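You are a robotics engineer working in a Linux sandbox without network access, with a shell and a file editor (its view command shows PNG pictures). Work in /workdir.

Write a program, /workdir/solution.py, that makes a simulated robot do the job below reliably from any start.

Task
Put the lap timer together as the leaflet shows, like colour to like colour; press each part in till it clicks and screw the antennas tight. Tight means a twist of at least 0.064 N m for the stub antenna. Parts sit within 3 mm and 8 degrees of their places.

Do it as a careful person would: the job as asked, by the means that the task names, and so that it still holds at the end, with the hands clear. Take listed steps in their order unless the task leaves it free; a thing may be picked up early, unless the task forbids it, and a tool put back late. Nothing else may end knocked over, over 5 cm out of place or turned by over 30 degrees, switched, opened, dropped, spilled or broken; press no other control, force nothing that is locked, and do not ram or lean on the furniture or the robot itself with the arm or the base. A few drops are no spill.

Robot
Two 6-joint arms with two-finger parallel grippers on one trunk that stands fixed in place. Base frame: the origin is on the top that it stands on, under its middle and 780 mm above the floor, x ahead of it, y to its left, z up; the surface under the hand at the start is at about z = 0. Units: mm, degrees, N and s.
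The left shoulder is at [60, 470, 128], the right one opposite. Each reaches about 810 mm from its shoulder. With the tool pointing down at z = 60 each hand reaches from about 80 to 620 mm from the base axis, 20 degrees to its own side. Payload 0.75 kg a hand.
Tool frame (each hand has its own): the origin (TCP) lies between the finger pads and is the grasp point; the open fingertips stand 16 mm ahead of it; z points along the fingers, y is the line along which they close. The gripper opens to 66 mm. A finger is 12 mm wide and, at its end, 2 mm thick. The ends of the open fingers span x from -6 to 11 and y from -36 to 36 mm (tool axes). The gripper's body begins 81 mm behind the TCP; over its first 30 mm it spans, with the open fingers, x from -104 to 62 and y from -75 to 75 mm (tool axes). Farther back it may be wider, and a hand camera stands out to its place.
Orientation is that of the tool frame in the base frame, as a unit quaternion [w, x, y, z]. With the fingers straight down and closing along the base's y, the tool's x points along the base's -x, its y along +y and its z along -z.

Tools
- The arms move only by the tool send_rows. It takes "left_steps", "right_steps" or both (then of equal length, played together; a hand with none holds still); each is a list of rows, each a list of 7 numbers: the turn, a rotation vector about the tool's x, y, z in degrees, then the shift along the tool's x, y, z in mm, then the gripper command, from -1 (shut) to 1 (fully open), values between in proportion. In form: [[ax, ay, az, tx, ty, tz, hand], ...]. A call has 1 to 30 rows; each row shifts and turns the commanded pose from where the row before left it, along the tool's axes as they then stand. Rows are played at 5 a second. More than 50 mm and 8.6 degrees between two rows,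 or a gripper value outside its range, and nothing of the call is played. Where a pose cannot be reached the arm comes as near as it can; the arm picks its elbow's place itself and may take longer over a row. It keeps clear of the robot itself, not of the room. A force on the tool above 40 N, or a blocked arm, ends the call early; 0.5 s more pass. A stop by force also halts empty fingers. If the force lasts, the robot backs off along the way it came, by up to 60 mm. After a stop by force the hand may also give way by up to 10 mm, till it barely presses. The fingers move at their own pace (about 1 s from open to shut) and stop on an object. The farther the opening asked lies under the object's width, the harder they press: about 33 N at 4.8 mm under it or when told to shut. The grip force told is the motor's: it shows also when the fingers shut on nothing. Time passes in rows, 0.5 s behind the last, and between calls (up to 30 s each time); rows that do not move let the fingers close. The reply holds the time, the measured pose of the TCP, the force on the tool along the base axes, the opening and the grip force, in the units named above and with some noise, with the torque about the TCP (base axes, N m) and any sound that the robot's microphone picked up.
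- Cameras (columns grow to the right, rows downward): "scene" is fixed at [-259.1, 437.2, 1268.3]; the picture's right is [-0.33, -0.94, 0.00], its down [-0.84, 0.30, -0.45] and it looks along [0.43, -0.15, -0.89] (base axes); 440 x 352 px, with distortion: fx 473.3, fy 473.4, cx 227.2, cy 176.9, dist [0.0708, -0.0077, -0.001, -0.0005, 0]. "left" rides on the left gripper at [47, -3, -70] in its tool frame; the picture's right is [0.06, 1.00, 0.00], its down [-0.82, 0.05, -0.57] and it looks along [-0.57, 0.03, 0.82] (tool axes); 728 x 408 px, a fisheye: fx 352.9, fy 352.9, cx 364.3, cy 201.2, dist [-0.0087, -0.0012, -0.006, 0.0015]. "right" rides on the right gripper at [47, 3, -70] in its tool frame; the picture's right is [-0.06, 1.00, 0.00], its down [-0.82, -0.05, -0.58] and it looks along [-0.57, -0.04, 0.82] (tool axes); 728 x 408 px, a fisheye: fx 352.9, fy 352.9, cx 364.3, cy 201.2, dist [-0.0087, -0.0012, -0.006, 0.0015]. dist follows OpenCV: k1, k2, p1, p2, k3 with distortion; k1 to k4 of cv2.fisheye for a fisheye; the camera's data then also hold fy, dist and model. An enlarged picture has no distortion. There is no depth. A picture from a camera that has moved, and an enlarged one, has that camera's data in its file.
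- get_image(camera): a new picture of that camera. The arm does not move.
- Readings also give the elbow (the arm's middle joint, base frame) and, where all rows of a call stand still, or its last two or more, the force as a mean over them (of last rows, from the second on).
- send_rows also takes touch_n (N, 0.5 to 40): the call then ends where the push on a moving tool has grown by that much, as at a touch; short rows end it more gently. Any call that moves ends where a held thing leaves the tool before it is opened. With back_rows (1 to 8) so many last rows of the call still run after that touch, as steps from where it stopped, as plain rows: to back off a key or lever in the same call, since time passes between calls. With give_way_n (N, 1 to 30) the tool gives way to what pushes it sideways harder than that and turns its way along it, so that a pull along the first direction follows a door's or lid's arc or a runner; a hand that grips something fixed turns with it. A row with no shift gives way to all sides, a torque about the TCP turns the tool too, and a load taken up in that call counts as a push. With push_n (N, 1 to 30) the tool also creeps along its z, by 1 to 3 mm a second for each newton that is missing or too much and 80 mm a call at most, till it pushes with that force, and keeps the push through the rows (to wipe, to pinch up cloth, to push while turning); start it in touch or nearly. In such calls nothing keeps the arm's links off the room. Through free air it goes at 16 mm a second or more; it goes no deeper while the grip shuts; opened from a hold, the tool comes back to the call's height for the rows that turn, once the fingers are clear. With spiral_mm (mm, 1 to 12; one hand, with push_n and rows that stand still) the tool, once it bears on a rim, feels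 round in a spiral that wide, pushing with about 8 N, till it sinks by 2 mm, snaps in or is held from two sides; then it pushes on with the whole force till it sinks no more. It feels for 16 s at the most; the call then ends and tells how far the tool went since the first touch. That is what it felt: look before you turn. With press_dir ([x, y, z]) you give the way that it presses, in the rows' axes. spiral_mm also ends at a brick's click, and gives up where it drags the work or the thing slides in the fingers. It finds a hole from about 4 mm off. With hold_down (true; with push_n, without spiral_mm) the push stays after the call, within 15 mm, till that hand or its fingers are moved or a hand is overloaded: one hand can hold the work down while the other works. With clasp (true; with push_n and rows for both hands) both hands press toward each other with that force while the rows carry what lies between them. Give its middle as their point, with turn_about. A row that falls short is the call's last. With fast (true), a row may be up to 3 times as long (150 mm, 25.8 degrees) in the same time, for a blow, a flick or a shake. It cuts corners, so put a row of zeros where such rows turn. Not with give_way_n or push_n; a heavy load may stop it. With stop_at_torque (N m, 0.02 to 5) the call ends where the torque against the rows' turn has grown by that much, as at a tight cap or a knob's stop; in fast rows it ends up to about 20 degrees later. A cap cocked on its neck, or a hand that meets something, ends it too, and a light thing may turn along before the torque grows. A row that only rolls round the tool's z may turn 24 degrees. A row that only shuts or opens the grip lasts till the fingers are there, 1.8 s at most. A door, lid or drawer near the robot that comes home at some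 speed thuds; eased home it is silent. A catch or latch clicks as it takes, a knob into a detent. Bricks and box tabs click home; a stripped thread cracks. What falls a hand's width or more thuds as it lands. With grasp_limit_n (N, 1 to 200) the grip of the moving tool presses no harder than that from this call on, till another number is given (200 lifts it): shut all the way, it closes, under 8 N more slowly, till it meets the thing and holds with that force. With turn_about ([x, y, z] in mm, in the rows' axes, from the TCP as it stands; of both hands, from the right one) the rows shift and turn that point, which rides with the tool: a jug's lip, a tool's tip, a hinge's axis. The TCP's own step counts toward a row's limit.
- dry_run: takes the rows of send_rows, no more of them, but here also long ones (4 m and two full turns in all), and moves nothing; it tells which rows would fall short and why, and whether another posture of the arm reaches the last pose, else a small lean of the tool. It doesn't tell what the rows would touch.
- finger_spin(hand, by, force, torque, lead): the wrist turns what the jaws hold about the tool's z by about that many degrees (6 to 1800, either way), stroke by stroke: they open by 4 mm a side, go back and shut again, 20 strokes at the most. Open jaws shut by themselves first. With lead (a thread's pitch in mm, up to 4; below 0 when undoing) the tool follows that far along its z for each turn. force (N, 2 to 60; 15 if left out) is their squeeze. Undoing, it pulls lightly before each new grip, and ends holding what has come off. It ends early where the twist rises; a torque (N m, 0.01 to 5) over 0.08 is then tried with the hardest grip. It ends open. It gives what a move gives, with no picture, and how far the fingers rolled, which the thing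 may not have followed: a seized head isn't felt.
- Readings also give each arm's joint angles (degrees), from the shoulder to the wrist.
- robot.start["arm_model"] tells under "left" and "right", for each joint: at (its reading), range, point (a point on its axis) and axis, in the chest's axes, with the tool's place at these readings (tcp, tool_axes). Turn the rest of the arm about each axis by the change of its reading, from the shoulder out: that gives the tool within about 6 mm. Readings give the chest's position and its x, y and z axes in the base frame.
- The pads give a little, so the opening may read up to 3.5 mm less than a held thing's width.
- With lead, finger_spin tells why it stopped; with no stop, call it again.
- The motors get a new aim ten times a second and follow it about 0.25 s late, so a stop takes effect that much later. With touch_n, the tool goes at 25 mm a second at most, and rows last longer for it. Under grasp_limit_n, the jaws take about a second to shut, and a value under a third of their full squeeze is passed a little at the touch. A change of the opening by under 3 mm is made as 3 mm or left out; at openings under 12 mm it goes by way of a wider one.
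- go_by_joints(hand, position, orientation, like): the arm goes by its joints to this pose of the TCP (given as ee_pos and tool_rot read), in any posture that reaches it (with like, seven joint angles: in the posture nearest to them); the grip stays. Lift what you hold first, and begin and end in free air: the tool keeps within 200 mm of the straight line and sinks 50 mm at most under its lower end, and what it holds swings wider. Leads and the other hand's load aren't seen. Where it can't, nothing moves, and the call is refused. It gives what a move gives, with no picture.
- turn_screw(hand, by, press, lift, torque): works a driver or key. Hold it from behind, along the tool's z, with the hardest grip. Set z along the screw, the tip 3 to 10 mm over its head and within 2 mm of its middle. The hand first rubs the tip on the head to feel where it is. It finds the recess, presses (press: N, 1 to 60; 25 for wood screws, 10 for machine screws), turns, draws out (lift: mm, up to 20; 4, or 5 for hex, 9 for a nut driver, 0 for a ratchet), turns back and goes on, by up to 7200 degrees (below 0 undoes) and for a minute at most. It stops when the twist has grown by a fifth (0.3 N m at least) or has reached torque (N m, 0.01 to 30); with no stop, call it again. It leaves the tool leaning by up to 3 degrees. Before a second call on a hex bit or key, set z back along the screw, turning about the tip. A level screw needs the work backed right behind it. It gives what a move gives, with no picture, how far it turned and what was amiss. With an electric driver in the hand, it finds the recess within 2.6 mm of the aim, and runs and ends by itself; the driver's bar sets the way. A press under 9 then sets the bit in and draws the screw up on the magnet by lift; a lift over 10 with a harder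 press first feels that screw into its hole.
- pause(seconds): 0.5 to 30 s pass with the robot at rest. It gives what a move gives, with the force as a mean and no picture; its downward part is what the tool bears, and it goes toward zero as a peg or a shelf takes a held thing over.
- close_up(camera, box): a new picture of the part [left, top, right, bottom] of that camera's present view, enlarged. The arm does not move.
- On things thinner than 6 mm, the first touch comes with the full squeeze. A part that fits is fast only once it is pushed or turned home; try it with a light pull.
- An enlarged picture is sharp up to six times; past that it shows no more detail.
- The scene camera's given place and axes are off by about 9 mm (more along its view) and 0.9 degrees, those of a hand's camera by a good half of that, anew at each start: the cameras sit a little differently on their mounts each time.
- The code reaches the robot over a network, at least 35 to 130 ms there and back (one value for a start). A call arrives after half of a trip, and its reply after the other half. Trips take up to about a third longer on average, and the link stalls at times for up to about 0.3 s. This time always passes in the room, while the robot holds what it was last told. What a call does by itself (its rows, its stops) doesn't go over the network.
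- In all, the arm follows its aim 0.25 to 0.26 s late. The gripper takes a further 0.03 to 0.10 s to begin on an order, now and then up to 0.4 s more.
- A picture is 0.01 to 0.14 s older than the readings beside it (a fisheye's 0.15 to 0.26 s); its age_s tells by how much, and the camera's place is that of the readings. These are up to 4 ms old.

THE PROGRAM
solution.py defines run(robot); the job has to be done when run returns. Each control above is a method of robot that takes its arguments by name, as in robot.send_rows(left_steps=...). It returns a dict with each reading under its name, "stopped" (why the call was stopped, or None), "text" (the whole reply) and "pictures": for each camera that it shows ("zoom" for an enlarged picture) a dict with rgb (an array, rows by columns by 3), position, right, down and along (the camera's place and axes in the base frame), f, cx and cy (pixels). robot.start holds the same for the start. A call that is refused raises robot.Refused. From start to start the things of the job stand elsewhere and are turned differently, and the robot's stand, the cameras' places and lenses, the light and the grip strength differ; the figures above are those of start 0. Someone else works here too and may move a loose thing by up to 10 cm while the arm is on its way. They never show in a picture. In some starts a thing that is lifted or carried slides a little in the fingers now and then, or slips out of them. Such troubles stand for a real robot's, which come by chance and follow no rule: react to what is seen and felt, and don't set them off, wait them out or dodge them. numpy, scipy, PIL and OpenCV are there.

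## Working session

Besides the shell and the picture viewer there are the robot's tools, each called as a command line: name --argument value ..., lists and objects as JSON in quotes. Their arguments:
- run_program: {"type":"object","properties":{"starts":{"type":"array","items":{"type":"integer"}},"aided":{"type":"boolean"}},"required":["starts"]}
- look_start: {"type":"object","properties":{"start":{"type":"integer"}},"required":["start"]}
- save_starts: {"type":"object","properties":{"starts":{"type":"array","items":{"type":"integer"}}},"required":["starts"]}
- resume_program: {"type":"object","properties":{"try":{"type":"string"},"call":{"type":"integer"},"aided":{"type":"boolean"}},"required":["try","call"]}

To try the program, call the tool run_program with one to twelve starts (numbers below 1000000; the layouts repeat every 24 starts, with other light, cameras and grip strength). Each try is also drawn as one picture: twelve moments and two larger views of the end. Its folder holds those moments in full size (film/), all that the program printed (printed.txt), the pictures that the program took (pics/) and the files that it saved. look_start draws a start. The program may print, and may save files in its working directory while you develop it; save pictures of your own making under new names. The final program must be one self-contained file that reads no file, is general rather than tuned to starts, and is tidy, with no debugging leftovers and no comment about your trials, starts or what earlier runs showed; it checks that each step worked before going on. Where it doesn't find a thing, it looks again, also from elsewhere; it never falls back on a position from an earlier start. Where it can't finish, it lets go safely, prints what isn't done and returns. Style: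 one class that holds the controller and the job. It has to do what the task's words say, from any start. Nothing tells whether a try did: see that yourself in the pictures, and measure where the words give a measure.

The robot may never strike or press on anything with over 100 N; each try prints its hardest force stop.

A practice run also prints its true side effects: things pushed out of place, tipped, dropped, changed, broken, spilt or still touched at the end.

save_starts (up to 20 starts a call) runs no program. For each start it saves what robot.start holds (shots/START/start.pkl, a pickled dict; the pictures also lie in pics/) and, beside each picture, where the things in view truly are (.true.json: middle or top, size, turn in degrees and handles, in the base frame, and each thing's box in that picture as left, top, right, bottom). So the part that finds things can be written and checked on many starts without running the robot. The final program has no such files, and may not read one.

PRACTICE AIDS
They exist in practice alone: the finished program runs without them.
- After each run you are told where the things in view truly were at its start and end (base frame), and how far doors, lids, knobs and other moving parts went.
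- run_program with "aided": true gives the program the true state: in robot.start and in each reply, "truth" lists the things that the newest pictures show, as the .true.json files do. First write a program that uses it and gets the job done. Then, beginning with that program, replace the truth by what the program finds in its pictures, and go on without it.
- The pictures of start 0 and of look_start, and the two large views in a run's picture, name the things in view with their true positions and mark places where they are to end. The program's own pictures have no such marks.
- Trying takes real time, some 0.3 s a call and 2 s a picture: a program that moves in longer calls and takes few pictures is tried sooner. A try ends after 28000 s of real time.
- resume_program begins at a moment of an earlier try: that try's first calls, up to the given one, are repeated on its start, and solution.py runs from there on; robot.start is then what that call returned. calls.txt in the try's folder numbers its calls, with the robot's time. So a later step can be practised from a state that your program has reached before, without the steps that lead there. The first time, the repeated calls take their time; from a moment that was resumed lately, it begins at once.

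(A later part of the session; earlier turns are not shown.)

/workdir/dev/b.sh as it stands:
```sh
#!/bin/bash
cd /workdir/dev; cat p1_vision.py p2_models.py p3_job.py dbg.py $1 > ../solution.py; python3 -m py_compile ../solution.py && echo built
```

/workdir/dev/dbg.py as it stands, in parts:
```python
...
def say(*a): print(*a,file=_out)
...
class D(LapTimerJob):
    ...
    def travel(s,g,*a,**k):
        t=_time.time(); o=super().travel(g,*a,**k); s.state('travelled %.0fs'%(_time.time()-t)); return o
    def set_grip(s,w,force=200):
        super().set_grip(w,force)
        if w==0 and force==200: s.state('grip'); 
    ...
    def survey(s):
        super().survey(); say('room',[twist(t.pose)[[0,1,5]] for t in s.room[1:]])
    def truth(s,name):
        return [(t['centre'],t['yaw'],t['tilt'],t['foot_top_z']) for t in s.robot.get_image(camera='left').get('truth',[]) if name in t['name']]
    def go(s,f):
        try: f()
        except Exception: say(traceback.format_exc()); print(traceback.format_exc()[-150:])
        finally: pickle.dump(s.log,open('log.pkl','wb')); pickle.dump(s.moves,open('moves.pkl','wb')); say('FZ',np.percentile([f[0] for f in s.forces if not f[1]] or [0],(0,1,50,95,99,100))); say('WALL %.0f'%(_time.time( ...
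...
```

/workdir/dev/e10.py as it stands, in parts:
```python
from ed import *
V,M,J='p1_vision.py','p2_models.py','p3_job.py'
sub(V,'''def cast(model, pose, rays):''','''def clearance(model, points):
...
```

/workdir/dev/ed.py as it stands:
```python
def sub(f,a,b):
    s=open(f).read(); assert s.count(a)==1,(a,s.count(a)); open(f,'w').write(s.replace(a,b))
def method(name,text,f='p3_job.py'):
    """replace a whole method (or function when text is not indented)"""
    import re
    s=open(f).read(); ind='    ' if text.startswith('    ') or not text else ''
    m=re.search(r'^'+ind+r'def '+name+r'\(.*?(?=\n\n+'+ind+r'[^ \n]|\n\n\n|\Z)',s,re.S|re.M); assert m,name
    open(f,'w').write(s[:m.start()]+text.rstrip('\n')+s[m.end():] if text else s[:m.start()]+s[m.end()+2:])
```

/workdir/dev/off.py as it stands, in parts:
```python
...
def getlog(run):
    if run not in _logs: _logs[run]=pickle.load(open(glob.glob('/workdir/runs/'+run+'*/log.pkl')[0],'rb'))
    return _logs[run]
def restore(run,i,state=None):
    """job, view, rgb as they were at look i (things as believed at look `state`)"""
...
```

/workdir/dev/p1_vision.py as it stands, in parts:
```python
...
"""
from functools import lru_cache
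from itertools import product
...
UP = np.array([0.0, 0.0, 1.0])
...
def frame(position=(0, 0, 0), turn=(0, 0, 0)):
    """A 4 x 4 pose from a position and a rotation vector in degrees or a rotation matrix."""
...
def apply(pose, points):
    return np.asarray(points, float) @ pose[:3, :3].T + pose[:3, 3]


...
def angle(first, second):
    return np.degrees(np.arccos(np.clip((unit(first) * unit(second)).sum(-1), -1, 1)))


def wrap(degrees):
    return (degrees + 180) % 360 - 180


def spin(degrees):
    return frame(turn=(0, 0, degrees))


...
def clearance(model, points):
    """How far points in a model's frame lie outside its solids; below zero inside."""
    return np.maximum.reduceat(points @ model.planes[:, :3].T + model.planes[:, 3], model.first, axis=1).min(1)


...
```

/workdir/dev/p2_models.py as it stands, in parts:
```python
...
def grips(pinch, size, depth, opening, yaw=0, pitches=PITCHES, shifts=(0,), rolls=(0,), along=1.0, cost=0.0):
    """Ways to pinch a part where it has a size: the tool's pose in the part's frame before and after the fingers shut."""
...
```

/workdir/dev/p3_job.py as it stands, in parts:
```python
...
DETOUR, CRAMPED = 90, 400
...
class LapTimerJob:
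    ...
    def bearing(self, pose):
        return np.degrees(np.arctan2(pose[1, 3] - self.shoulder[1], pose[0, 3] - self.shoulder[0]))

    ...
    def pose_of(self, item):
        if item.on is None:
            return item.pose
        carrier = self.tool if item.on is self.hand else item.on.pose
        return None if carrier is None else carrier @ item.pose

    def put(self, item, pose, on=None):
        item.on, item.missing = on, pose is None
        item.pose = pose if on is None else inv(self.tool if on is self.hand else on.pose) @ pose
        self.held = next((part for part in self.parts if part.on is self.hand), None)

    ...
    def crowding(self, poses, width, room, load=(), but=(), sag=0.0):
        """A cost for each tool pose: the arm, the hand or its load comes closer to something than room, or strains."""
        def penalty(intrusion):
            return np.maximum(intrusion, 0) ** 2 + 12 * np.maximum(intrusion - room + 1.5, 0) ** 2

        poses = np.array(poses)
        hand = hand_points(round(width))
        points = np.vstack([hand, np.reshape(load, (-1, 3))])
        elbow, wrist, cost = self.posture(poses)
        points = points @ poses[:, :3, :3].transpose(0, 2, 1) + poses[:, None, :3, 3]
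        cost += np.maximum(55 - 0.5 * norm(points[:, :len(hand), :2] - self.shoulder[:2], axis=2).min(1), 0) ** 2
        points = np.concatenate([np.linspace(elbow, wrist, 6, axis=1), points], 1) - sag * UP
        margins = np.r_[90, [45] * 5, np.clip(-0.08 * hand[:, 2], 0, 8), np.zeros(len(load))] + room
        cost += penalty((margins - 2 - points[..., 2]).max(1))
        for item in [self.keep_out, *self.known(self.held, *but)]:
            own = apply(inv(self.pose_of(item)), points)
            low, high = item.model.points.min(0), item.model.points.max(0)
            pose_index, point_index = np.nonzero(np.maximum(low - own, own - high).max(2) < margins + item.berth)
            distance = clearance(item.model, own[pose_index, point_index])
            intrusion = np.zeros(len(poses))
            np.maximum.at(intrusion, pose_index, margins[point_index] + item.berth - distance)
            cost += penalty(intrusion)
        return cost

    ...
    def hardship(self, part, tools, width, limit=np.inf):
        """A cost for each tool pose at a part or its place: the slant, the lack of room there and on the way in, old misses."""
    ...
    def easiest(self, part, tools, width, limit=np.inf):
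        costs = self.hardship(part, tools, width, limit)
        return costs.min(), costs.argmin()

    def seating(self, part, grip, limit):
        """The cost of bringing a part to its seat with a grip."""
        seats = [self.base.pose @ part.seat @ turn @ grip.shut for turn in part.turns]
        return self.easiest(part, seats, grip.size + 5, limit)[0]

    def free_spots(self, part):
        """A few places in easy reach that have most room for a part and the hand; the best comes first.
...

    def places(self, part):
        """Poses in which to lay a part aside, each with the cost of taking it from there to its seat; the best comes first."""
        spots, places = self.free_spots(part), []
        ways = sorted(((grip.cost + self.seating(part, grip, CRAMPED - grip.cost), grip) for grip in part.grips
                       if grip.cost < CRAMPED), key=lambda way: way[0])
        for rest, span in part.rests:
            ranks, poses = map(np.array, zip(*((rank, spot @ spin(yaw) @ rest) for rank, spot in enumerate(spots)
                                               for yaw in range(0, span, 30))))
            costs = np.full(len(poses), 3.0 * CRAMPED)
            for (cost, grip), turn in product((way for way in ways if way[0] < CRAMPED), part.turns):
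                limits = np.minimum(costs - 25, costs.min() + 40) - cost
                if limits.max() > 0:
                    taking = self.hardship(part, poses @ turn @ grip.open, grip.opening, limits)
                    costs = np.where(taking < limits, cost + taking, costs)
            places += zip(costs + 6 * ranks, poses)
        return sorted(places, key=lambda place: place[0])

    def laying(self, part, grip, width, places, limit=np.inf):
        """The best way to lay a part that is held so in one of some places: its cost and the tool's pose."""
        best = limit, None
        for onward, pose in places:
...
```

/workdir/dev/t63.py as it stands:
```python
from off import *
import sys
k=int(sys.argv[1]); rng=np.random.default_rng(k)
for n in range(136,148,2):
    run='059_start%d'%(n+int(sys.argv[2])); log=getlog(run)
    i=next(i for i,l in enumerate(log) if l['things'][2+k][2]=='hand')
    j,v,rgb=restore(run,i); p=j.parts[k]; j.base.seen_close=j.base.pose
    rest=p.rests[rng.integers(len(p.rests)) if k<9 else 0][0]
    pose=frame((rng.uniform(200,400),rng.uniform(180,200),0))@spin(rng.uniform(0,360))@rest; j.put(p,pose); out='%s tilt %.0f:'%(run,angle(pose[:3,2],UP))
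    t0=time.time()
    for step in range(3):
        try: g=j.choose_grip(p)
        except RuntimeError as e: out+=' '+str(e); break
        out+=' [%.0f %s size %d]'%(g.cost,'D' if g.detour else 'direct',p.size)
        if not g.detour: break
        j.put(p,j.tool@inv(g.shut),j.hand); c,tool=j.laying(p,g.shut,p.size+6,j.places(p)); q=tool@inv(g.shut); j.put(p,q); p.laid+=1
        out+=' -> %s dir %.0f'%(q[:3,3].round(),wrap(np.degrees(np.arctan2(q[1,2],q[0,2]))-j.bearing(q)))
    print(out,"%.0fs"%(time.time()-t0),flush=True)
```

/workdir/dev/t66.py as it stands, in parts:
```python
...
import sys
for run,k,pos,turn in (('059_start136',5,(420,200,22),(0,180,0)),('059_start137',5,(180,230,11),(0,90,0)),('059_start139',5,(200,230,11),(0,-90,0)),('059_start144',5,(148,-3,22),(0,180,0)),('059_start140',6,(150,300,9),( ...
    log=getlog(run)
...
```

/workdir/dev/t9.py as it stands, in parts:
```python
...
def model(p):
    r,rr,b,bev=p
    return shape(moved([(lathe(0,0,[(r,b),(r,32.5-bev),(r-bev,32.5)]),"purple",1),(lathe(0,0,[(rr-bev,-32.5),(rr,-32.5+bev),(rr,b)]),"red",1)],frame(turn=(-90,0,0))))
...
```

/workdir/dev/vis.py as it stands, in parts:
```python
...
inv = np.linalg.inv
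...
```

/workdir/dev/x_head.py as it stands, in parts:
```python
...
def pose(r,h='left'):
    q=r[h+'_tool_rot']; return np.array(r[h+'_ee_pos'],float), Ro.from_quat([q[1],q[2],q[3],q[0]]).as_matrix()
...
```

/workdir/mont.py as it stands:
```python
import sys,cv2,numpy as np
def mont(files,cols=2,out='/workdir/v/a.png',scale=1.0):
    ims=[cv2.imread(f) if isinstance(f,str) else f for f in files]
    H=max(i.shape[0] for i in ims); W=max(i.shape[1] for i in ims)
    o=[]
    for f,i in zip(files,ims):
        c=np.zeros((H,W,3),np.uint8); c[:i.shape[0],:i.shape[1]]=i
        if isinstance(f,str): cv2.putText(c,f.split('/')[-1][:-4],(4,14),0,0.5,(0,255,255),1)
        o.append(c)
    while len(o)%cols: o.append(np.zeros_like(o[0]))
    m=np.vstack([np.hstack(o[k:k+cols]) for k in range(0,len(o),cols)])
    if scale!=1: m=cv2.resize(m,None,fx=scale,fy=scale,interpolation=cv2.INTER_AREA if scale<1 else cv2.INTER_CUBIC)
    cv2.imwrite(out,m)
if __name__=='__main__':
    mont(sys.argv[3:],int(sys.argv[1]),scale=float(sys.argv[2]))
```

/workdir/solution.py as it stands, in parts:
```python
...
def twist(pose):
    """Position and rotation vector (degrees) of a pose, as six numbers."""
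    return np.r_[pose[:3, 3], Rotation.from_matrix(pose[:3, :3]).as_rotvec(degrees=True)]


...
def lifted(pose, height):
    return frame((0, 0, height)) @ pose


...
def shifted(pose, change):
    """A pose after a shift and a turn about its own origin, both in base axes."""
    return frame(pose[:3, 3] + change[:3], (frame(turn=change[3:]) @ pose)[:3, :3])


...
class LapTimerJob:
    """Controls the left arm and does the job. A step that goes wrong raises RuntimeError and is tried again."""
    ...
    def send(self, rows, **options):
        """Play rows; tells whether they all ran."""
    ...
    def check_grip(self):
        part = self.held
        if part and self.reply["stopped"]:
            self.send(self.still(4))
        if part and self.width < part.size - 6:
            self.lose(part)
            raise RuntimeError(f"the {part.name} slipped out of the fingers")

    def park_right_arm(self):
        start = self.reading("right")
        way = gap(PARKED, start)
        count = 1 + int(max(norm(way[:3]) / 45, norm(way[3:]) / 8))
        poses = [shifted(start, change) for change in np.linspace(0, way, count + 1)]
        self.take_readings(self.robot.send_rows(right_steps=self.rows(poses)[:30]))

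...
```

```bash
cd /workdir/dev && cat > t67.py <<'E'
from off import *
import cProfile,pstats
run,k='059_start136',5
log=getlog(run); i=next(i for i,l in enumerate(log) if l['things'][2+k][2]=='hand')
j,v,rgb=restore(run,i); p=j.parts[k]; pose=frame((175,280,22),(0,180,0)); j.put(p,pose)
pr=cProfile.Profile(); pr.enable(); P=j.places(p); pr.disable(); pstats.Stats(pr).sort_stats('cumtime').print_stats(9)
print([(round(c),q[:2,3].round().tolist(),round(angle(q[:3,2],UP))) for c,q in P if angle(q[:3,2],UP)>80][:12])
for g in p.grips[-8:]:
    t=time.time(); print(j.easiest(p,[pose@t@g.open for t in p.turns],g.opening),j.laying(p,g.shut,28,P)[0],time.time()-t)
E
python3 t67.py | cut -c1-250
```

```text
         842034 function calls (841576 primitive calls) in 9.222 seconds

   Ordered by: cumulative time
   List reduced from 158 to 9 due to restriction <9>

   ncalls  tottime  percall  cumtime  percall filename:lineno(function)
        1    0.031    0.031    9.222    9.222 <string>:1126(places)
      465    1.741    0.004    8.932    0.019 <string>:776(crowding)
     2173    0.040    0.000    6.574    0.003 <string>:1085(hardship)
    69498    4.421    0.000    4.421    0.000 {method 'reduce' of 'numpy.ufunc' objects}
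    20281    0.010    0.000    4.121    0.000 {method 'max' of 'numpy.ndarray' objects}
        1    0.003    0.003    2.597    2.597 <string>:1107(free_spots)
        1    0.000    0.000    2.575    2.575 {built-in method builtins.sum}
        3    0.003    0.001    2.574    0.858 <string>:1116(<genexpr>)


[(1200, [164.0, 280.0], 90), (1200, [165.0, 274.0], 90), (1200, [169.0, 270.0], 90), (1200, [175.0, 269.0], 90), (1200, [181.0, 270.0], 90), (1200, [185.0, 274.0], 90), (1200, [186.0, 280.0], 90), (1200, [185.0, 286.0], 90), (1200, [181.0, 290.0], 90
(np.float64(222.55141775811524), np.int64(18)) 1420.4372042387579 0.30559301376342773
(np.float64(2570.7531929217753), np.int64(7)) 1295.5227451936375 0.23471450805664062
(np.float64(93.66988632883071), np.int64(13)) 1293.663793056892 0.25098466873168945
(np.float64(277.8150407099957), np.int64(5)) 1475.681119468295 0.20712685585021973
(np.float64(210.6429407879168), np.int64(6)) 1410.1828592012653 0.27582740783691406
(np.float64(2696.6980882457547), np.int64(19)) 1294.9844357439335 0.2538459300994873
(np.float64(94.57761187734714), np.int64(1)) 1294.571428819748 0.25945568084716797
(np.float64(277.81337574110955), np.int64(17)) 1475.6804491112198 0.19909167289733887
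```

```bash
cd /workdir/dev && cat > t67.py <<'E'
from off import *
run,k='059_start136',5
log=getlog(run); i=next(i for i,l in enumerate(log) if l['things'][2+k][2]=='hand')
j,v,rgb=restore(run,i); p=j.parts[k]; pose=frame((175,280,22),(0,180,0)); j.put(p,pose)
for g in p.grips[:19]:
    a=angle(g.open[:3,2],-UP)
    T=np.array([frame((175,280,0))@spin(y)@p.rests[2][0]@g.open for y in range(0,360,30)])
    print('%.0f %.0f %.0f'%(a,g.cost,j.seating(p,g,np.inf)),j.hardship(p,T,g.opening).round())
print(p.rests[2][0])
E
python3 t67.py | cut -c1-250
```

```text
108 583 inf [716. 660.  98.  93. 281.  61.  17.  15.  13.  12. 400. 176.]
96 461 inf [  5.   7.   9.  43. 267.  20.   7.   5.   3.   2.   3.   4.]
84 353 inf [  4.   6.   8.  15. 505.  31.   5.   3.   2.   2.   3.   3.]
72 259 inf [   13.    14.    19.  3270. 13634.  4144.  1415.  1302.   265.    11.    11.    12.]
60 180 inf [  668.  2494.   538. 14289. 83088. 24368.  6979.  5685.  1939.    28.    28.   413.]
48 115 81 [  6752.   4228.   1373.  24039. 158985.  40103.  15262.  12111.   4706.   1537.   1540.   5341.]
36 65 47 [ 19800.  20831.  16711.  51425. 205935.  61625.  33315.  29778.  18953.  15761.  16047.  23400.]
24 29 22 [inf inf inf inf inf inf inf inf inf inf inf inf]
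12 7 9 [inf inf inf inf inf inf inf inf inf inf inf inf]
0 0 5 [inf inf inf inf inf inf inf inf inf inf inf inf]
12 7 9 [inf inf inf inf inf inf inf inf inf inf inf inf]
24 29 21 [inf inf inf inf inf inf inf inf inf inf inf inf]
36 65 42 [inf inf inf inf inf inf inf inf inf inf inf inf]
48 115 355 [inf inf inf inf inf inf inf inf inf inf inf inf]
60 180 inf [inf inf inf inf inf inf inf inf inf inf inf inf]
72 259 inf [inf inf inf inf inf inf inf inf inf inf inf inf]
84 353 inf [inf inf inf inf inf inf inf inf inf inf inf inf]
96 461 inf [inf inf inf inf inf inf inf inf inf inf inf inf]
108 583 inf [inf inf inf inf inf inf inf inf inf inf inf inf]
[[  0.   0.   1. -11.]
 [  0.   1.   0.   0.]
 [ -1.   0.   0.  11.]
 [  0.   0.   0.   1.]]
```

```bash
cd /workdir/dev && python3 - <<'E'
from ed import *
J='p3_job.py'
sub(J,'''            own = apply(inv(self.pose_of(item)), points)
            low, high = item.model.points.min(0), item.model.points.max(0)
            pose_index, point_index = np.nonzero(np.maximum(low - own, own - high).max(2) < margins + item.berth)
            distance = clearance(item.model, own[pose_index, point_index])
            intrusion = np.zeros(len(poses))
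            np.maximum.at(intrusion, pose_index, margins[point_index] + item.berth - distance)
''','''            place, corners = self.pose_of(item), item.model.points
            pose_index, point_index = np.nonzero(points[..., 2] - margins < apply(place, corners)[:, 2].max() + item.berth)
            own, wanted = apply(inv(place), points[pose_index, point_index]), margins[point_index] + item.berth
            near = reduce(np.maximum, np.maximum(corners.min(0) - own, own - corners.max(0)).T) < wanted
            intrusion = np.zeros(len(poses))
            np.maximum.at(intrusion, pose_index[near], wanted[near] - clearance(item.model, own[near]))
''')
sub('p1_vision.py','from functools import lru_cache','from functools import lru_cache, reduce')
method('places','''    def places(self, part):
        """Poses in which to lay a part aside, each with the cost of taking it from there to its seat; the best comes first.

        Where no grip does that at one go, the more upright pose is better, with the top away from the shoulder.
        """
        spots, places = self.free_spots(part), []
        ways = [(grip.cost + self.seating(part, grip, CRAMPED - grip.cost), grip) for grip in part.grips if grip.cost < CRAMPED]
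        ways = sorted((way for way in ways if way[0] < CRAMPED), key=lambda way: way[0])
        for rest, span in part.rests:
            ranks, yaws = np.array(list(product(range(len(spots)), range(0, span, 30)))).T
            poses = np.array([spots[rank] @ spin(self.bearing(spots[rank]) + yaw) @ rest for rank, yaw in zip(ranks, yaws)])
            costs = CRAMPED + 0.02 * angle(rest[:3, 2], UP) ** 2 + 0.5 * np.abs(wrap(yaws))
            for (cost, grip), turn in product(ways, part.turns):
                limits = np.minimum(costs - 25, costs.min() + 40) - cost
                if limits.max() > 0:
                    taking = self.hardship(part, poses @ turn @ grip.open, grip.opening, limits)
                    costs = np.where(taking < limits, cost + taking, costs)
            places += zip(costs + 10 * ranks, poses)
        return sorted(places, key=lambda place: place[0])
''')
E
(timeout 280 python3 t66.py 0 > a0.txt & timeout 280 python3 t66.py 1 > a1.txt; wait); cat a0.txt a1.txt; (timeout 280 python3 t63.py 2 0 > a0.txt & timeout 280 python3 t63.py 4 1 > a1.txt; wait); cat a0.txt a1.txt
```

```text
059_start136 beeper: places 10s [(6, [175.0, 280.0], 0), (76, [175.0, 291.0], 51)] [1371 D] -> [175. 280.  22.] tilt 180 [1320 D] -> [175. 280.  22.] tilt 180 [1590 D] -> [175. 280.  22.] tilt 180 69s
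059_start139 beeper: places 21s [(3, [205.0, 205.0], 0), (13, [190.0, 265.0], 0)] [191 D] -> [205. 194.   3.] tilt 51 [63 direct] 43s
059_start140 cell: places 5s [(3, [160.0, 250.0], 0), (3, [160.0, 250.0], 0)] [7 direct] 0s
059_start144 hood: places 5s [(3, [310.0, 505.0], 0), (5, [310.0, 505.0], 0)] [261 direct] 4s
059_start137 beeper: places 12s [(3, [430.0, 520.0], 0), (13, [160.0, 250.0], 0)] [196 D] -> [419. 519.   3.] tilt 51 [81 direct] 28s
059_start144 beeper: places 19s [(3, [340.0, 460.0], 0), (14, [160.0, 265.0], 0)] [1098 D] -> [290. 449.  11.] tilt 90 [193 D] -> [349. 465.   3.] tilt 51 [77 direct] 83s
059_start141 cell: places 7s [(3, [160.0, 265.0], 0), (3, [160.0, 265.0], 0)] [9 direct] 0s
059_start136 tilt 90: [369 D size 9] -> [258. 519.  54.] dir -95 [158 direct size 9] 20s
059_start138 tilt 90: [532 D size 26] -> [318. 460.  52.] dir -124 [207 direct size 26] 19s
059_start140 tilt 90: [365 D size 9] -> [392. 519.  55.] dir -152 [152 direct size 9] 22s
059_start142 tilt 90: [888 D size 26] -> [172. 171.   4.] dir 152 [183 direct size 26] 24s
059_start144 tilt 90: [316 direct size 9] 8s
059_start146 tilt 90: [510 D size 26] -> [335. 537.  44.] dir -123 [222 direct size 26] 20s
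059_start137 tilt 90: [545 D size 58] -> [346. 477.  52.] dir -123 [153 direct size 58] 20s
059_start139 tilt 90: [361 D size 58] -> [380. 453.  50.] dir -63 [151 direct size 58] 16s
059_start141 tilt 90: [1877 D size 58] -> [275. 501.  48.] dir -64 [203 direct size 58] 16s
059_start143 tilt 90: [1131 D size 58] -> [322. 455.  45.] dir -32 [350 direct size 58] 21s
059_start145 tilt 90: [1609 D size 58] -> [382. 539.   6.] dir -93 [159 direct size 58] 18s
059_start147 tilt 90: [282 D size 58] -> [389. 487.  45.] dir -93 [164 direct size 58] 18s
```

```bash
cd /workdir/dev && python3 - <<'E'
from ed import *
sub('p3_job.py','CRAMPED + 0.02 * angle(rest[:3, 2], UP) ** 2 +','CRAMPED + (angle(rest[:3, 2], UP) / 16) ** 3 +')
E
cat > t67.py <<'E'
from off import *
for run in ('059_start136','059_start138','059_start141','059_start143'):
    k=5
    log=getlog(run); i=next(i for i,l in enumerate(log) if l['things'][2+k][2]=='hand')
    j,v,rgb=restore(run,i); p=j.parts[k]; pose=frame((175,280,22),(0,180,0)); j.put(p,pose)
    P=j.places(p); print(run,[s[:2,3] for s in j.free_spots(p)])
    for g in p.grips[-4:]:
        c,t=j.laying(p,g.shut,28,P); q=t@inv(g.shut); print('  %.0f'%j.easiest(p,[pose@t@g.open for t in p.turns],g.opening)[0],'%.0f'%c,q[:3,3],angle(q[:3,2],UP).round(),t[2,0].round(1))
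E
python3 t67.py | cut -c1-250
```

```text
059_start136 [array([175., 280.])]
  211 2039 [175. 280.  22.] 180.0 -0.7
  2697 754 [175.2 269.   11. ] 90.0 -0.7
  95 1915 [175. 280.  22.] 180.0 -0.6
  278 995 [175.2 269.   11. ] 90.0 -0.8
059_start138 [array([160., 205.])]
  642 1476 [161.8 215.9  11. ] 90.0 0.7
  4394 465 [158.2 194.1  11. ] 90.0 -0.7
  230 1876 [160. 205.  22.] 180.0 -0.6
  499 702 [161.8 215.9  11. ] 90.0 -0.8
059_start141 [array([160., 205.]), array([175., 265.])]
  232 782 [161.8 215.9  11. ] 90.0 0.7
  4199 658 [161.8 215.9  11. ] 90.0 -0.7
  97 1875 [160. 205.  22.] 180.0 -0.6
  279 701 [161.8 215.9  11. ] 90.0 -0.8
059_start143 [array([160., 220.]), array([175., 280.]), array([415., 520.])]
  206 955 [416.5 509.1  11. ] 90.0 0.7
  4739 658 [161.6 230.9  11. ] 90.0 -0.7
  110 1875 [160. 220.  22.] 180.0 -0.6
  278 851 [175.2 269.   11. ] 90.0 -0.8
```

```bash
cd /workdir/dev && cat > x6.py <<'E'
class Drop(D):
    def line_up(s,p):
        if not any(p is q for q in s.dropped):
            s.dropped.append(p); f=s.rng.uniform(0.15,1.1)
            seat=s.base.pose@p.seat; to=seat[:3,3]-s.pose_of(p)[:3,3]
            d=f*to+np.r_[s.rng.normal(0,8,2),0]; d[2]=s.rng.uniform(55,75)-s.pose_of(p)[2,3]
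            s.travel(shifted(s.tool,np.r_[d,s.rng.normal(0,4,3)]))
            say('DROP at %.2f'%f,twist(s.pose_of(p)))
            s.send([[0.]*6+[min(1,(p.size+5)/33-1)]]*3); s.move(lifted(s.tool,40)); s.set_grip(0); say('   truth',s.truth(p.name.split()[0]))
            s.check_grip()
        return super().line_up(p)
    def move(s,g,*a,**k):
        h=s.held
        if s.quiet(): s.held=None
        try: super().move(g,*a,**k)
        finally:
            if s.quiet2: s.held=h
    quiet2=False
    def quiet(s):
        import sys
        s.quiet2=sys._getframe(2).f_code.co_name=='line_up' and sys._getframe(2).f_code.co_firstlineno>LapTimerJob.run.__code__.co_firstlineno; return s.quiet2
    def run(s):
        s.park_right_arm(); s.survey()
        for k in s.order:
            part=s.parts[k]
            for _ in range(6):
                if not part.done: s.attempt(s.install,part)
            if not part.done:
                say('GAVE UP',part.name,s.truth(part.name.split()[0])); print('GAVE UP',part.name)
                if s.held: s.attempt(s.set_down)
        s.attempt(s.withdraw)
    def attempt(s,*a):
        import io,contextlib
        with contextlib.redirect_stdout(io.StringIO()): return super().attempt(*a)
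def run(robot):
    j=Drop(robot); j.rng=np.random.default_rng(int(abs(robot.start['left_ee_pos'][0]*10+robot.start['right_ee_pos'][1]*1000)))
    j.order=ORDER; j.dropped=[j.parts[k] for k in SAFE]; j.go(j.run)
E
./b.sh x6.py; echo "ORDER,SAFE=(0,1,2,4,9),(1,)" >> ../solution.py; grep -n "def truth" -A2 dbg.py
```

```text
built
94:    def truth(s,name):
95-        return [(t['centre'],t['yaw'],t['tilt'],t['foot_top_z']) for t in s.robot.get_image(camera='left').get('truth',[]) if name in t['name']]
96-    def go(s,f):
```

run_program --starts '[0,1,2,3,5,7]' --aided true

```text
start 0: the program ran to its end; ended at 1084 s after 478 calls; force stops 0; side effects: none; picture: runs/060_start0/film.png
truly, at the start (base frame, mm): red receiver card middle [207.0, 48.0, 24.0], turned -91.0 degrees; yellow receiver card middle [209.0, 140.0, 24.0], turned -91.0 degrees; green receiver card middle [206.0, 2.0, 24.0], turned -91.0 degrees; blue receiver card middle [208.0, 94.0, 24.0], turned -91.0 degrees; processor card middle [254.0, 112.0, 24.0], turned -91.0 degrees; round beeper middle [148.0, -3.0, 11.0], turned 21.0 degrees; purple cell middle [345.0, 155.0, 22.0], turned 111.0 degrees; purple cell middle [166.0, 174.0, 9.0], turned -117.0 degrees; timer hood middle [314.0, 584.0, 32.0], turned 0.0 degrees; stub antenna middle [369.0, 137.0, 39.0], turned -91.0 degrees; stub antenna middle [368.0, 91.0, 39.0], turned -91.0 degrees; stub antenna middle [367.0, 45.0, 39.0], turned -91.0 degrees; stub antenna middle [366.0, -1.0, 39.0], turned -91.0 degrees; timer parts rack middle [286.0, 69.0, 10.0], turned -91.0 degrees; timer base middle [297.0, 290.0, 18.0], turned -90.0 degrees; flight battery middle [367.0, -250.0, 19.0], turned -90.0 degrees
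truly, at the end (base frame, mm): red receiver card middle [282.0, 293.0, 25.0], turned -87.0 degrees; yellow receiver card middle [313.0, 311.0, 31.0], turned -89.0 degrees; green receiver card middle [313.0, 273.0, 31.0], turned -88.0 degrees; blue receiver card middle [208.0, 97.0, 24.0], turned -92.0 degrees; processor card middle [261.0, 559.0, 60.0], turned -159.0 degrees; round beeper middle [148.0, -3.0, 11.0], turned 21.0 degrees; purple cell middle [346.0, 156.0, 22.0], turned 110.0 degrees; purple cell middle [166.0, 174.0, 9.0], turned -117.0 degrees; timer hood middle [314.0, 584.0, 32.0], turned 0.0 degrees; stub antenna middle [356.0, 359.0, 63.0], turned -104.0 degrees; stub antenna middle [368.0, 92.0, 39.0], turned -92.0 degrees; stub antenna middle [366.0, 46.0, 39.0], turned -92.0 degrees; stub antenna middle [364.0, 0.0, 39.0], turned -92.0 degrees; spare motor middle [311.0, -453.0, 20.0], turned -35.0 degrees; spare motor middle [305.0, -497.0, 20.0], turned -110.0 degrees; flight battery middle [367.0, -350.0, 19.0], turned -90.0 degrees
GAVE UP red card
GAVE UP processor

start 1: the program ran to its end; ended at 788 s after 423 calls; force stops 0; side effects: none; picture: runs/060_start1/film.png
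truly, at the start (base frame, mm): red receiver card middle [158.0, 64.0, 24.0], turned -92.0 degrees; yellow receiver card middle [160.0, 156.0, 24.0], turned -92.0 degrees; green receiver card middle [156.0, 18.0, 24.0], turned -92.0 degrees; blue receiver card middle [159.0, 110.0, 24.0], turned -92.0 degrees; processor card middle [205.0, 128.0, 24.0], turned -92.0 degrees; round beeper middle [158.0, -29.0, 11.0], turned -13.0 degrees; purple cell middle [446.0, 24.0, 9.0], turned -39.0 degrees; purple cell middle [263.0, 94.0, 22.0], turned -169.0 degrees; timer hood middle [249.0, 506.0, 32.0], turned -93.0 degrees; stub antenna middle [320.0, 152.0, 39.0], turned -92.0 degrees; stub antenna middle [319.0, 106.0, 39.0], turned -92.0 degrees; stub antenna middle [318.0, 60.0, 39.0], turned -92.0 degrees; stub antenna middle [316.0, 14.0, 39.0], turned -92.0 degrees; charger start key middle [501.0, -473.0, 42.0], slid to -0.0 (shut 0.0, open 2.0); charger mode dial middle [509.0, -534.0, 49.0], turned to 0.0 degrees (shut 0.0, open 270.0); charging tile middle [409.0, -498.0, 3.0], turned -90.0 degrees
truly, at the end (base frame, mm): red receiver card middle [171.0, 76.0, 26.0], turned 114.0 degrees; yellow receiver card middle [312.0, 312.0, 32.0], turned -89.0 degrees; green receiver card middle [313.0, 274.0, 31.0], turned -89.0 degrees; blue receiver card middle [156.0, 88.0, 24.0], turned -93.0 degrees; processor card middle [277.0, 319.0, 31.0], turned -88.0 degrees; round beeper middle [160.0, -64.0, 11.0], turned 0.0 degrees; purple cell middle [446.0, 24.0, 9.0], turned -39.0 degrees; purple cell middle [259.0, 67.0, 22.0], turned -171.0 degrees; timer hood middle [249.0, 506.0, 32.0], turned -93.0 degrees; stub antenna middle [355.0, 360.0, 63.0],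 turned -123.0 degrees; stub antenna middle [315.0, 82.0, 39.0], turned -93.0 degrees; stub antenna middle [313.0, 35.0, 39.0], turned -93.0 degrees; stub antenna middle [311.0, -11.0, 39.0], turned -93.0 degrees; spare motor middle [312.0, -453.0, 20.0], turned -35.0 degrees; spare motor middle [305.0, -497.0, 20.0], turned -110.0 degrees; flight battery middle [367.0, -350.0, 19.0], turned -90.0 degrees
truly, parts that move: charger start key slides from 0 (shut) to 2 (open) mm: -0 at the start, -0 to -0 on the way, -0 at the end; charger mode dial turns from 0 (shut) to 270 (open) degrees: 0 at the start, 0 to 0 on the way, 0 at the end
GAVE UP red card

start 2: the program ran to its end; ended at 1083 s after 479 calls; force stops 0; side effects: none; picture: runs/060_start2/film.png
truly, at the start (base frame, mm): red receiver card middle [184.0, 59.0, 24.0], turned -96.0 degrees; yellow receiver card middle [193.0, 151.0, 24.0], turned -96.0 degrees; green receiver card middle [179.0, 14.0, 24.0], turned -96.0 degrees; blue receiver card middle [188.0, 105.0, 24.0], turned -96.0 degrees; processor card middle [235.0, 120.0, 24.0], turned -96.0 degrees; round beeper middle [228.0, 28.0, 16.0], turned -96.0 degrees; purple cell middle [428.0, 7.0, 9.0], turned -37.0 degrees; purple cell middle [281.0, 25.0, 22.0], turned -96.0 degrees; timer hood middle [272.0, 541.0, 32.0], turned 7.0 degrees; stub antenna middle [352.0, 135.0, 39.0], turned -96.0 degrees; stub antenna middle [347.0, 89.0, 39.0], turned -96.0 degrees; stub antenna middle [343.0, 44.0, 39.0], turned -96.0 degrees; stub antenna middle [338.0, -2.0, 39.0], turned -96.0 degrees; timer base middle [297.0, 290.0, 18.0], turned -90.0 degrees; timer leaflet middle [529.0, 360.0, 133.0], turned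 -93.0 degrees; timer parts rack middle [264.0, 75.0, 10.0], turned -96.0 degrees
truly, at the end (base frame, mm): red receiver card middle [316.0, 347.0, 31.0], turned -90.0 degrees; yellow receiver card middle [316.0, 309.0, 31.0], turned -90.0 degrees; blue receiver card middle [190.0, 106.0, 24.0], turned -96.0 degrees; processor card middle [329.0, 516.0, 60.0], turned 160.0 degrees; round beeper middle [229.0, 29.0, 16.0], turned -96.0 degrees; purple cell middle [428.0, 7.0, 9.0], turned -37.0 degrees; purple cell middle [281.0, 25.0, 22.0], turned -96.0 degrees; timer hood middle [270.0, 540.0, 32.0], turned 7.0 degrees; stub antenna middle [160.0, 238.0, 8.0], turned 144.0 degrees; stub antenna middle [349.0, 89.0, 39.0], turned -96.0 degrees; stub antenna middle [344.0, 43.0, 39.0], turned -96.0 degrees; stub antenna middle [339.0, -3.0, 39.0], turned -96.0 degrees; timer leaflet middle [529.0, 360.0, 133.0], turned -93.0 degrees; spare motor middle [311.0, -453.0, 20.0], turned -35.0 degrees; flight battery middle [367.0, -350.0, 19.0], turned -90.0 degrees; spare motor middle [305.0, -497.0, 20.0], turned -110.0 degrees
GAVE UP green card
GAVE UP processor
GAVE UP antenna

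start 3: the program ran to its end; ended at 1107 s after 570 calls; force stops 1, the hardest at 40 N; side effects: none; picture: runs/060_start3/film.png
truly, at the start (base frame, mm): red receiver card middle [193.0, 42.0, 24.0], turned -90.0 degrees; yellow receiver card middle [193.0, 134.0, 24.0], turned -90.0 degrees; green receiver card middle [193.0, -4.0, 24.0], turned -90.0 degrees; blue receiver card middle [193.0, 88.0, 24.0], turned -90.0 degrees; processor card middle [238.0, 107.0, 24.0], turned -90.0 degrees; round beeper middle [173.0, 225.0, 11.0], turned -142.0 degrees; purple cell middle [436.0, 25.0, 9.0], turned 46.0 degrees; purple cell middle [149.0, 311.0, 9.0], turned -76.0 degrees; timer hood middle [327.0, 485.0, 32.0], turned -167.0 degrees; stub antenna middle [353.0, 134.0, 39.0], turned -90.0 degrees; stub antenna middle [353.0, 88.0, 39.0], turned -90.0 degrees; stub antenna middle [353.0, 42.0, 39.0], turned -90.0 degrees; stub antenna middle [353.0, -4.0, 39.0], turned -90.0 degrees; timer parts rack middle [272.0, 65.0, 10.0], turned -90.0 degrees; timer base middle [297.0, 290.0, 18.0], turned -90.0 degrees; flight battery middle [367.0, -250.0, 19.0], turned -90.0 degrees
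truly, at the end (base frame, mm): red receiver card middle [312.0, 348.0, 31.0], turned 91.0 degrees; yellow receiver card middle [314.0, 310.0, 32.0], turned -90.0 degrees; green receiver card middle [314.0, 272.0, 31.0], turned 90.0 degrees; blue receiver card middle [193.0, 88.0, 24.0], turned -90.0 degrees; processor card middle [386.0, 475.0, 51.0], turned -116.0 degrees; round beeper middle [173.0, 225.0, 11.0], turned -142.0 degrees; purple cell middle [436.0, 25.0, 9.0], turned 46.0 degrees; purple cell middle [152.0, 314.0, 9.0], turned -74.0 degrees; timer hood middle [330.0, 495.0, 32.0], turned -166.0 degrees; stub antenna middle [398.0, 428.0, 8.0], turned -56.0 degrees; stub antenna middle [353.0, 88.0, 39.0], turned -90.0 degrees; stub antenna middle [353.0, 42.0, 39.0], turned -90.0 degrees; stub antenna middle [353.0, -4.0, 39.0], turned -90.0 degrees; spare motor middle [312.0, -453.0, 20.0], turned -35.0 degrees; spare motor middle [305.0, -497.0, 20.0], turned -110.0 degrees; flight battery middle [367.0, -350.0, 19.0], turned -90.0 degrees
GAVE UP processor
GAVE UP antenna

start 5: the program ran to its end; ended at 820 s after 376 calls; force stops 0; side effects: none; picture: runs/060_start5/film.png
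truly, at the start (base frame, mm): red receiver card middle [243.0, 60.0, 24.0], turned -94.0 degrees; yellow receiver card middle [250.0, 152.0, 24.0], turned -94.0 degrees; green receiver card middle [240.0, 15.0, 24.0], turned -94.0 degrees; blue receiver card middle [247.0, 106.0, 24.0], turned -94.0 degrees; processor card middle [293.0, 122.0, 24.0], turned -94.0 degrees; round beeper middle [222.0, 279.0, 11.0], turned 138.0 degrees; purple cell middle [438.0, 0.0, 9.0], turned 72.0 degrees; purple cell middle [199.0, 160.0, 9.0], turned 62.0 degrees; timer hood middle [285.0, 488.0, 32.0], turned 145.0 degrees; stub antenna middle [409.0, 141.0, 39.0], turned -94.0 degrees; stub antenna middle [406.0, 95.0, 39.0], turned -94.0 degrees; stub antenna middle [403.0, 49.0, 39.0], turned -94.0 degrees; stub antenna middle [400.0, 3.0, 39.0], turned -94.0 degrees; timer base middle [347.0, 290.0, 18.0], turned -90.0 degrees; timer parts rack middle [323.0, 78.0, 10.0], turned -94.0 degrees; timer leaflet middle [590.0, 302.0, 133.0], turned -87.0 degrees
truly, at the end (base frame, mm): red receiver card middle [366.0, 347.0, 32.0], turned 90.0 degrees; yellow receiver card middle [366.0, 309.0, 32.0], turned -90.0 degrees; green receiver card middle [364.0, 271.0, 31.0], turned -91.0 degrees; blue receiver card middle [246.0, 108.0, 24.0], turned -94.0 degrees; processor card middle [298.0, 300.0, 31.0], turned 140.0 degrees; round beeper middle [222.0, 279.0, 11.0], turned 138.0 degrees; purple cell middle [438.0, 0.0, 9.0], turned 72.0 degrees; purple cell middle [199.0, 160.0, 9.0], turned 62.0 degrees; timer hood middle [285.0, 488.0, 32.0], turned 145.0 degrees; stub antenna middle [153.0, 219.0, 8.0], turned -40.0 degrees; stub antenna middle [406.0, 95.0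, 39.0], turned -94.0 degrees; stub antenna middle [402.0, 49.0, 39.0], turned -94.0 degrees; stub antenna middle [399.0, 4.0, 39.0], turned -94.0 degrees; spare motor middle [361.0, -453.0, 20.0], turned -35.0 degrees; spare motor middle [355.0, -497.0, 20.0], turned -110.0 degrees; spare arm middle [289.0, -505.0, 5.0], turned -90.0 degrees
GAVE UP processor
GAVE UP antenna

start 7: the program ran to its end; ended at 1160 s after 495 calls; force stops 0; side effects: none; picture: runs/060_start7/film.png
truly, at the start (base frame, mm): red receiver card middle [156.0, 67.0, 24.0], turned -94.0 degrees; yellow receiver card middle [162.0, 159.0, 24.0], turned -94.0 degrees; green receiver card middle [153.0, 21.0, 24.0], turned -94.0 degrees; blue receiver card middle [159.0, 113.0, 24.0], turned -94.0 degrees; processor card middle [205.0, 129.0, 24.0], turned -94.0 degrees; round beeper middle [422.0, 69.0, 11.0], turned -178.0 degrees; purple cell middle [158.0, 318.0, 9.0], turned 110.0 degrees; purple cell middle [397.0, 136.0, 9.0], turned -101.0 degrees; timer hood middle [254.0, 513.0, 32.0], turned -79.0 degrees; stub antenna middle [321.0, 149.0, 39.0], turned -94.0 degrees; stub antenna middle [318.0, 103.0, 39.0], turned -94.0 degrees; stub antenna middle [316.0, 57.0, 39.0], turned -94.0 degrees; stub antenna middle [313.0, 11.0, 39.0], turned -94.0 degrees; timer parts rack middle [236.0, 85.0, 10.0], turned -94.0 degrees; flight battery middle [367.0, -250.0, 19.0], turned -90.0 degrees; timer base middle [297.0, 290.0, 18.0], turned -90.0 degrees
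truly, at the end (base frame, mm): red receiver card middle [312.0, 351.0, 31.0], turned -89.0 degrees; yellow receiver card middle [313.0, 312.0, 32.0], turned -90.0 degrees; green receiver card middle [314.0, 274.0, 31.0], turned -89.0 degrees; blue receiver card middle [159.0, 113.0, 24.0], turned -93.0 degrees; processor card middle [287.0, 458.0, 51.0], turned -3.0 degrees; round beeper middle [422.0, 69.0, 11.0], turned -178.0 degrees; purple cell middle [158.0, 318.0, 9.0], turned 110.0 degrees; purple cell middle [397.0, 136.0, 9.0], turned -101.0 degrees; timer hood middle [254.0, 513.0, 32.0], turned -79.0 degrees; stub antenna middle [356.0, 360.0, 63.0], turned -89.0 degrees; stub antenna middle [318.0, 103.0, 39.0], turned -94.0 degrees; stub antenna middle [315.0, 57.0, 39.0], turned -94.0 degrees; stub antenna middle [312.0, 11.0, 39.0], turned -94.0 degrees; spare motor middle [312.0, -453.0, 20.0], turned -35.0 degrees; spare motor middle [305.0, -497.0, 20.0], turned -110.0 degrees; flight battery middle [367.0, -350.0, 19.0], turned -90.0 degrees
GAVE UP processor
```

```bash
cd /workdir/runs; for r in 060_start0 060_start1 060_start2; do echo "#### $r"; grep "=====\|TROUBLE\|DROP\|truth\|grip cost\|SET DOWN\|GAVE\|snap\|WALL\|reached\|seek [a-z]* *card\|seek proc\|seek ant" $r/dbg.txt | tr -s ' ' | sed 's/\[ /[/g; s/ \]/]/g' | cut -c1-110 | awk '/=====/{printf "\n%s %s %s:",$2,$3,$5; next} /seek/{gsub(/ seek [a-z]*( card)?/,""); gsub(/\[.*/,""); printf "%s",$0; next} /grip cost/{printf " G%s%s",$3,($4=="DETOUR"?"D":""); next} /reached/{printf " r"; next} {printf " |%s",$0}' | cut -c1-420; echo; done
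```

```text
#### 060_start0

red card p5: G2 r |DROP at 0.90 [302.6 305.9 65.9 -0.5 -1.5 -0.5] | truth [([301.0, 290.0, 32.0], -88.0, 0, [12.0, 51.0])] |TROUBLE the red card slipped out of the fingers
red card p8: p9 0.41  p9 0.39  p11 0.67  G178 p13 0.64  G224 p15 0.35  p15 0.41  |TROUBLE the red card is not where it was
red card p16: p17 0.40  p17 0.48  p19 0.46  p19 0.34  p21 0.39  p21 0.62  G22 |TROUBLE the red card is not where it was
red card p24: p25 0.77  G299 p27 0.45  p27 0.40  |TROUBLE the red card is not where it was
red card p28: p29 0.62  G9 |TROUBLE the red card is not where it was
red card p31: p32 0.77  G299 p34 0.42  p34 0.44  |TROUBLE the red card is not where it was |GAVE UP red card [([301.0, 290.0, 32.0], -88.0, 0, [12.0, 51.0])]
yellow card p35: G5 r | ! call 102 ['heard: snap', "stopped in row 13: touch"]
green card p43: G5 r |DROP at 0.90 [300. 245.7 71.6 -5.8 -2.3 -7.4] | truth [([303.0, 159.0, 26.0], 84.0, 90, [13.0, 39.0])] |TROUBLE the green card slipped out of the fingers
green card p46: p47 0.77  G173 p49 0.89  G178 |TROUBLE the green card is not where it was
green card p54: p55 0.94  G345 p57 0.90  G232 |TROUBLE the green card is not where it was
green card p61: p62 0.92  G462 p64 0.89  G274D r |SET DOWN
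green card p69: G176 p70 0.90  G188 r | ! call 224 ['heard: snap', "stopped in row 14: touch"]
processor #229 : G5 r |DROP at 0.91 [281.7 301.2 58.6 -5.4 -1.3 -11.8] | truth [([279.0, 320.0, 30.0], -62.0, 95, [19.0, 42.0])] |TROUBLE the processor slipped out of the fingers
processor #249 : p84 0.78  G692D p86 0.72  G783D p88 0.58  G836D p90 0.56  G377D r |TROUBLE the fingers missed the processor
processor #277 : G759D p96 0.87  G371D p98 0.55  G348 |TROUBLE the processor is not where it was
processor #289 : p101 0.77  G697D p103 0.53  p103 0.39  |TROUBLE the processor is not where it was
processor #296 : p105 0.82  G688D p107 0.71  G676D p109 0.58  G751D p111 0.53  p111 0.81  G716D r |SET DOWN
processor #328 : G669D p117 0.96  G344D r |SET DOWN |GAVE UP processor [([261.0, 559.0, 60.0], -159.0, 90, [46.0, 74.0])]
antenna #355 : G1 r |DROP at 0.32 [354.8 212.1 63.3 -1.1 4.9 -8.1] | truth [([355.0, 209.0, 61.0], -106.0, 0, [26.0, 96.0]), ([368.0, 92.0, 39.0], -92.0, 0, [4.0, 74.0]), ([366.0 |TROUBLE the antenna slipped out of the fingers
antenna #374 : p127 0.68  G0 p129 0.63  G0 |TROUBLE the antenna is not where it was
antenna #389 : p134 0.77  G1 p136 0.83  G1 r r |WALL 1936 {'send_rows': 999, 'close_up': 265, 'get_image': 12} cpu 489 calls 478 pics 150 t 1084.0

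#### 060_start1

red card p5: G18 r |DROP at 0.23 [212.9 150.6 73.8 1.8 -1.1 -3.7] | truth [([175.0, 98.0, 26.0], 57.0, 90, [13.0, 39.0])] |TROUBLE the red card slipped out of the fingers
red card p8: p9 0.82  G608D p11 0.99  G644D r |TROUBLE the hand did not get to the red card
red card p15: G685D p16 0.97  G555 |TROUBLE the red card is not where it was
red card p20: p21 0.95  G519D p23 0.97  G558D r |TROUBLE the hand did not get to the red card
red card p27: G852 p28 0.93  G560D r |TROUBLE the hand did not get to the red card
red card p32: G581D p33 0.98  G734 |TROUBLE the red card is not where it was |GAVE UP red card [([171.0, 76.0, 26.0], 144.0, 90, [13.0, 39.0])]
yellow card p37: G5 r | ! call 137 ['heard: snap', "stopped in row 13: touch"]
green card p45: G54 r |DROP at 0.53 [226.1 145.2 64.4 -0.3 10.4 -6.7] | truth [([247.0, 137.0, 24.0], -82.0, 106, [14.0, 34.0])] |TROUBLE the green card slipped out of the fingers
green card p48: p49 0.84  G306D p51 0.93  G306D r |SET DOWN
green card p56: G176 p57 0.76  G153 r | ! call 221 ['heard: snap', "stopped in row 17: touch"]
processor #226 : G7 r |DROP at 0.93 [283.9 297.3 70.8 -1.5 1.1 -2.7] | truth [([274.0, 278.0, 26.0], -75.0, 74, [10.0, 41.0])] |TROUBLE the processor slipped out of the fingers
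processor #247 : p70 0.75  G305D p72 0.44  p72 0.74  G319D r |TROUBLE the fingers missed the processor
processor #274 : G133 p79 0.66  G228 r | ! call 313 ['heard: snap', "stopped in row 15: touch"]
antenna #318 : G5 r |DROP at 0.78 [344.5 312. 53. 2.5 4. -9.6] | truth [([345.0, 304.0, 61.0], -105.0, 0, [26.0, 96.0]), ([315.0, 82.0, 39.0], -93.0, 0, [4.0, 74.0]), ([313.0 |TROUBLE the antenna slipped out of the fingers
antenna #336 : p94 0.80  G0 p96 0.89  G0 r r |WALL 1366 {'send_rows': 812, 'close_up': 205, 'get_image': 9} cpu 238 calls 423 pics 111 t 787.9

#### 060_start2

red card p5: G18 r |DROP at 0.52 [249.8 210.4 62.4 1.4 -0.1 -1.9] | truth [([234.0, 186.0, 15.0], -24.0, 81, [7.0, 24.0])] |TROUBLE the red card slipped out of the fingers
red card p8: p9 0.73  G509D p11 0.89  G478D r |SET DOWN
red card p17: G301 p18 0.92  G235 r | ! call 106 ['heard: snap', "stopped in row 13: touch"]
yellow card p28: G8 r | ! call 136 ['heard: snap', "stopped in row 13: touch"]
green card p36: G22 r |DROP at 0.78 [274.8 220.2 72.5 -5. -1.4 1.] | truth [([293.0, 191.0, 12.0], -167.0, 113, [0.0, 24.0])] |TROUBLE the green card slipped out of the fingers
green card p39: p40 0.65  G575D p42 0.60  G360 p44 0.43  p44 0.42  |TROUBLE the green card is not where it was
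green card p45: p46 0.68  G424D p48 0.74  G215 p50 0.75  G551D p52 0.60  G171 r |TROUBLE the fingers missed the green card
green card p56: G226 p57 0.51  p57 0.50  |TROUBLE the green card is not where it was
green card p58: p59 0.74  G342D p61 0.86  G515D p63 0.74  G361D p65 0.87  G566D r |TROUBLE the hand did not get to the green card
green card p69: G536D p70 0.66  G461 p72 0.75  G1096D p74 0.76  G471D r |SET DOWN |GAVE UP green card [([329.0, 514.0, 51.0], 11.0, 90, [46.0, 55.0])]
processor #254 : G4 r |DROP at 0.16 [244.1 153.5 62.8 1.8 3.9 -8.] | truth [([220.0, 160.0, 18.0], -97.0, 90, [13.0, 22.0])] |TROUBLE the processor slipped out of the fingers
processor #272 : p83 0.74  G354D p85 0.83  G364D r |SET DOWN
processor #297 : G208 p91 0.84  G206 r |TROUBLE the processor did not click
processor #341 : G8 |TROUBLE the processor is not where it was
processor #344 : p103 0.75  G19 p105 0.28  p105 0.53  |TROUBLE the processor is not where it was
processor #351 : p107 0.48  p107 0.58  G365D p109 0.67  G444D p111 0.83  G362D r |SET DOWN |GAVE UP processor [([329.0, 516.0, 60.0], 160.0, 90, [55.0, 64.0])]
antenna #381 : G2 r |DROP at 0.22 [357.5 197.1 63.3 -0.2 1.6 -1.4] | truth [([357.0, 158.0, 21.0], 0.0, 90, [12.0, 30.0]), ([347.0, 90.0, 39.0], -96.0, 0, [4.0, 74.0]), ([342.0,  |TROUBLE the antenna slipped out of the fingers
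antenna #401 : p120 0.80  G245 p122 0.46  p122 0.59  G270D p124 0.35  p124 0.51  |TROUBLE the antenna is not where it was
antenna #411 : p126 0.80  G209 p128 0.58  G269D p130 0.68  G267D r |SET DOWN
antenna #445 : G169 p136 0.41  p136 0.61  G302 p138 0.72  G176 p140 0.38  p140 0.51  |TROUBLE the antenna is not where it was
antenna #461 : p142 0.77  G191 p144 0.39  p144 0.55  |TROUBLE the antenna is not where it was
antenna #469 : p146 0.78  G215 p148 0.43  p148 0.52  |TROUBLE the antenna is not where it was |GAVE UP antenna [([160.0, 238.0, 8.0], 144.0, 90, [-2.0, 17.0]), ([349.0, 89.0, 39.0], -96.0, 0, [4.0, 74.0]), |WALL 1886 {'send_rows': 940, 'close_up': 277, 'get_image': 11} cpu 504 calls 479 pics 149 t 1083.1
```

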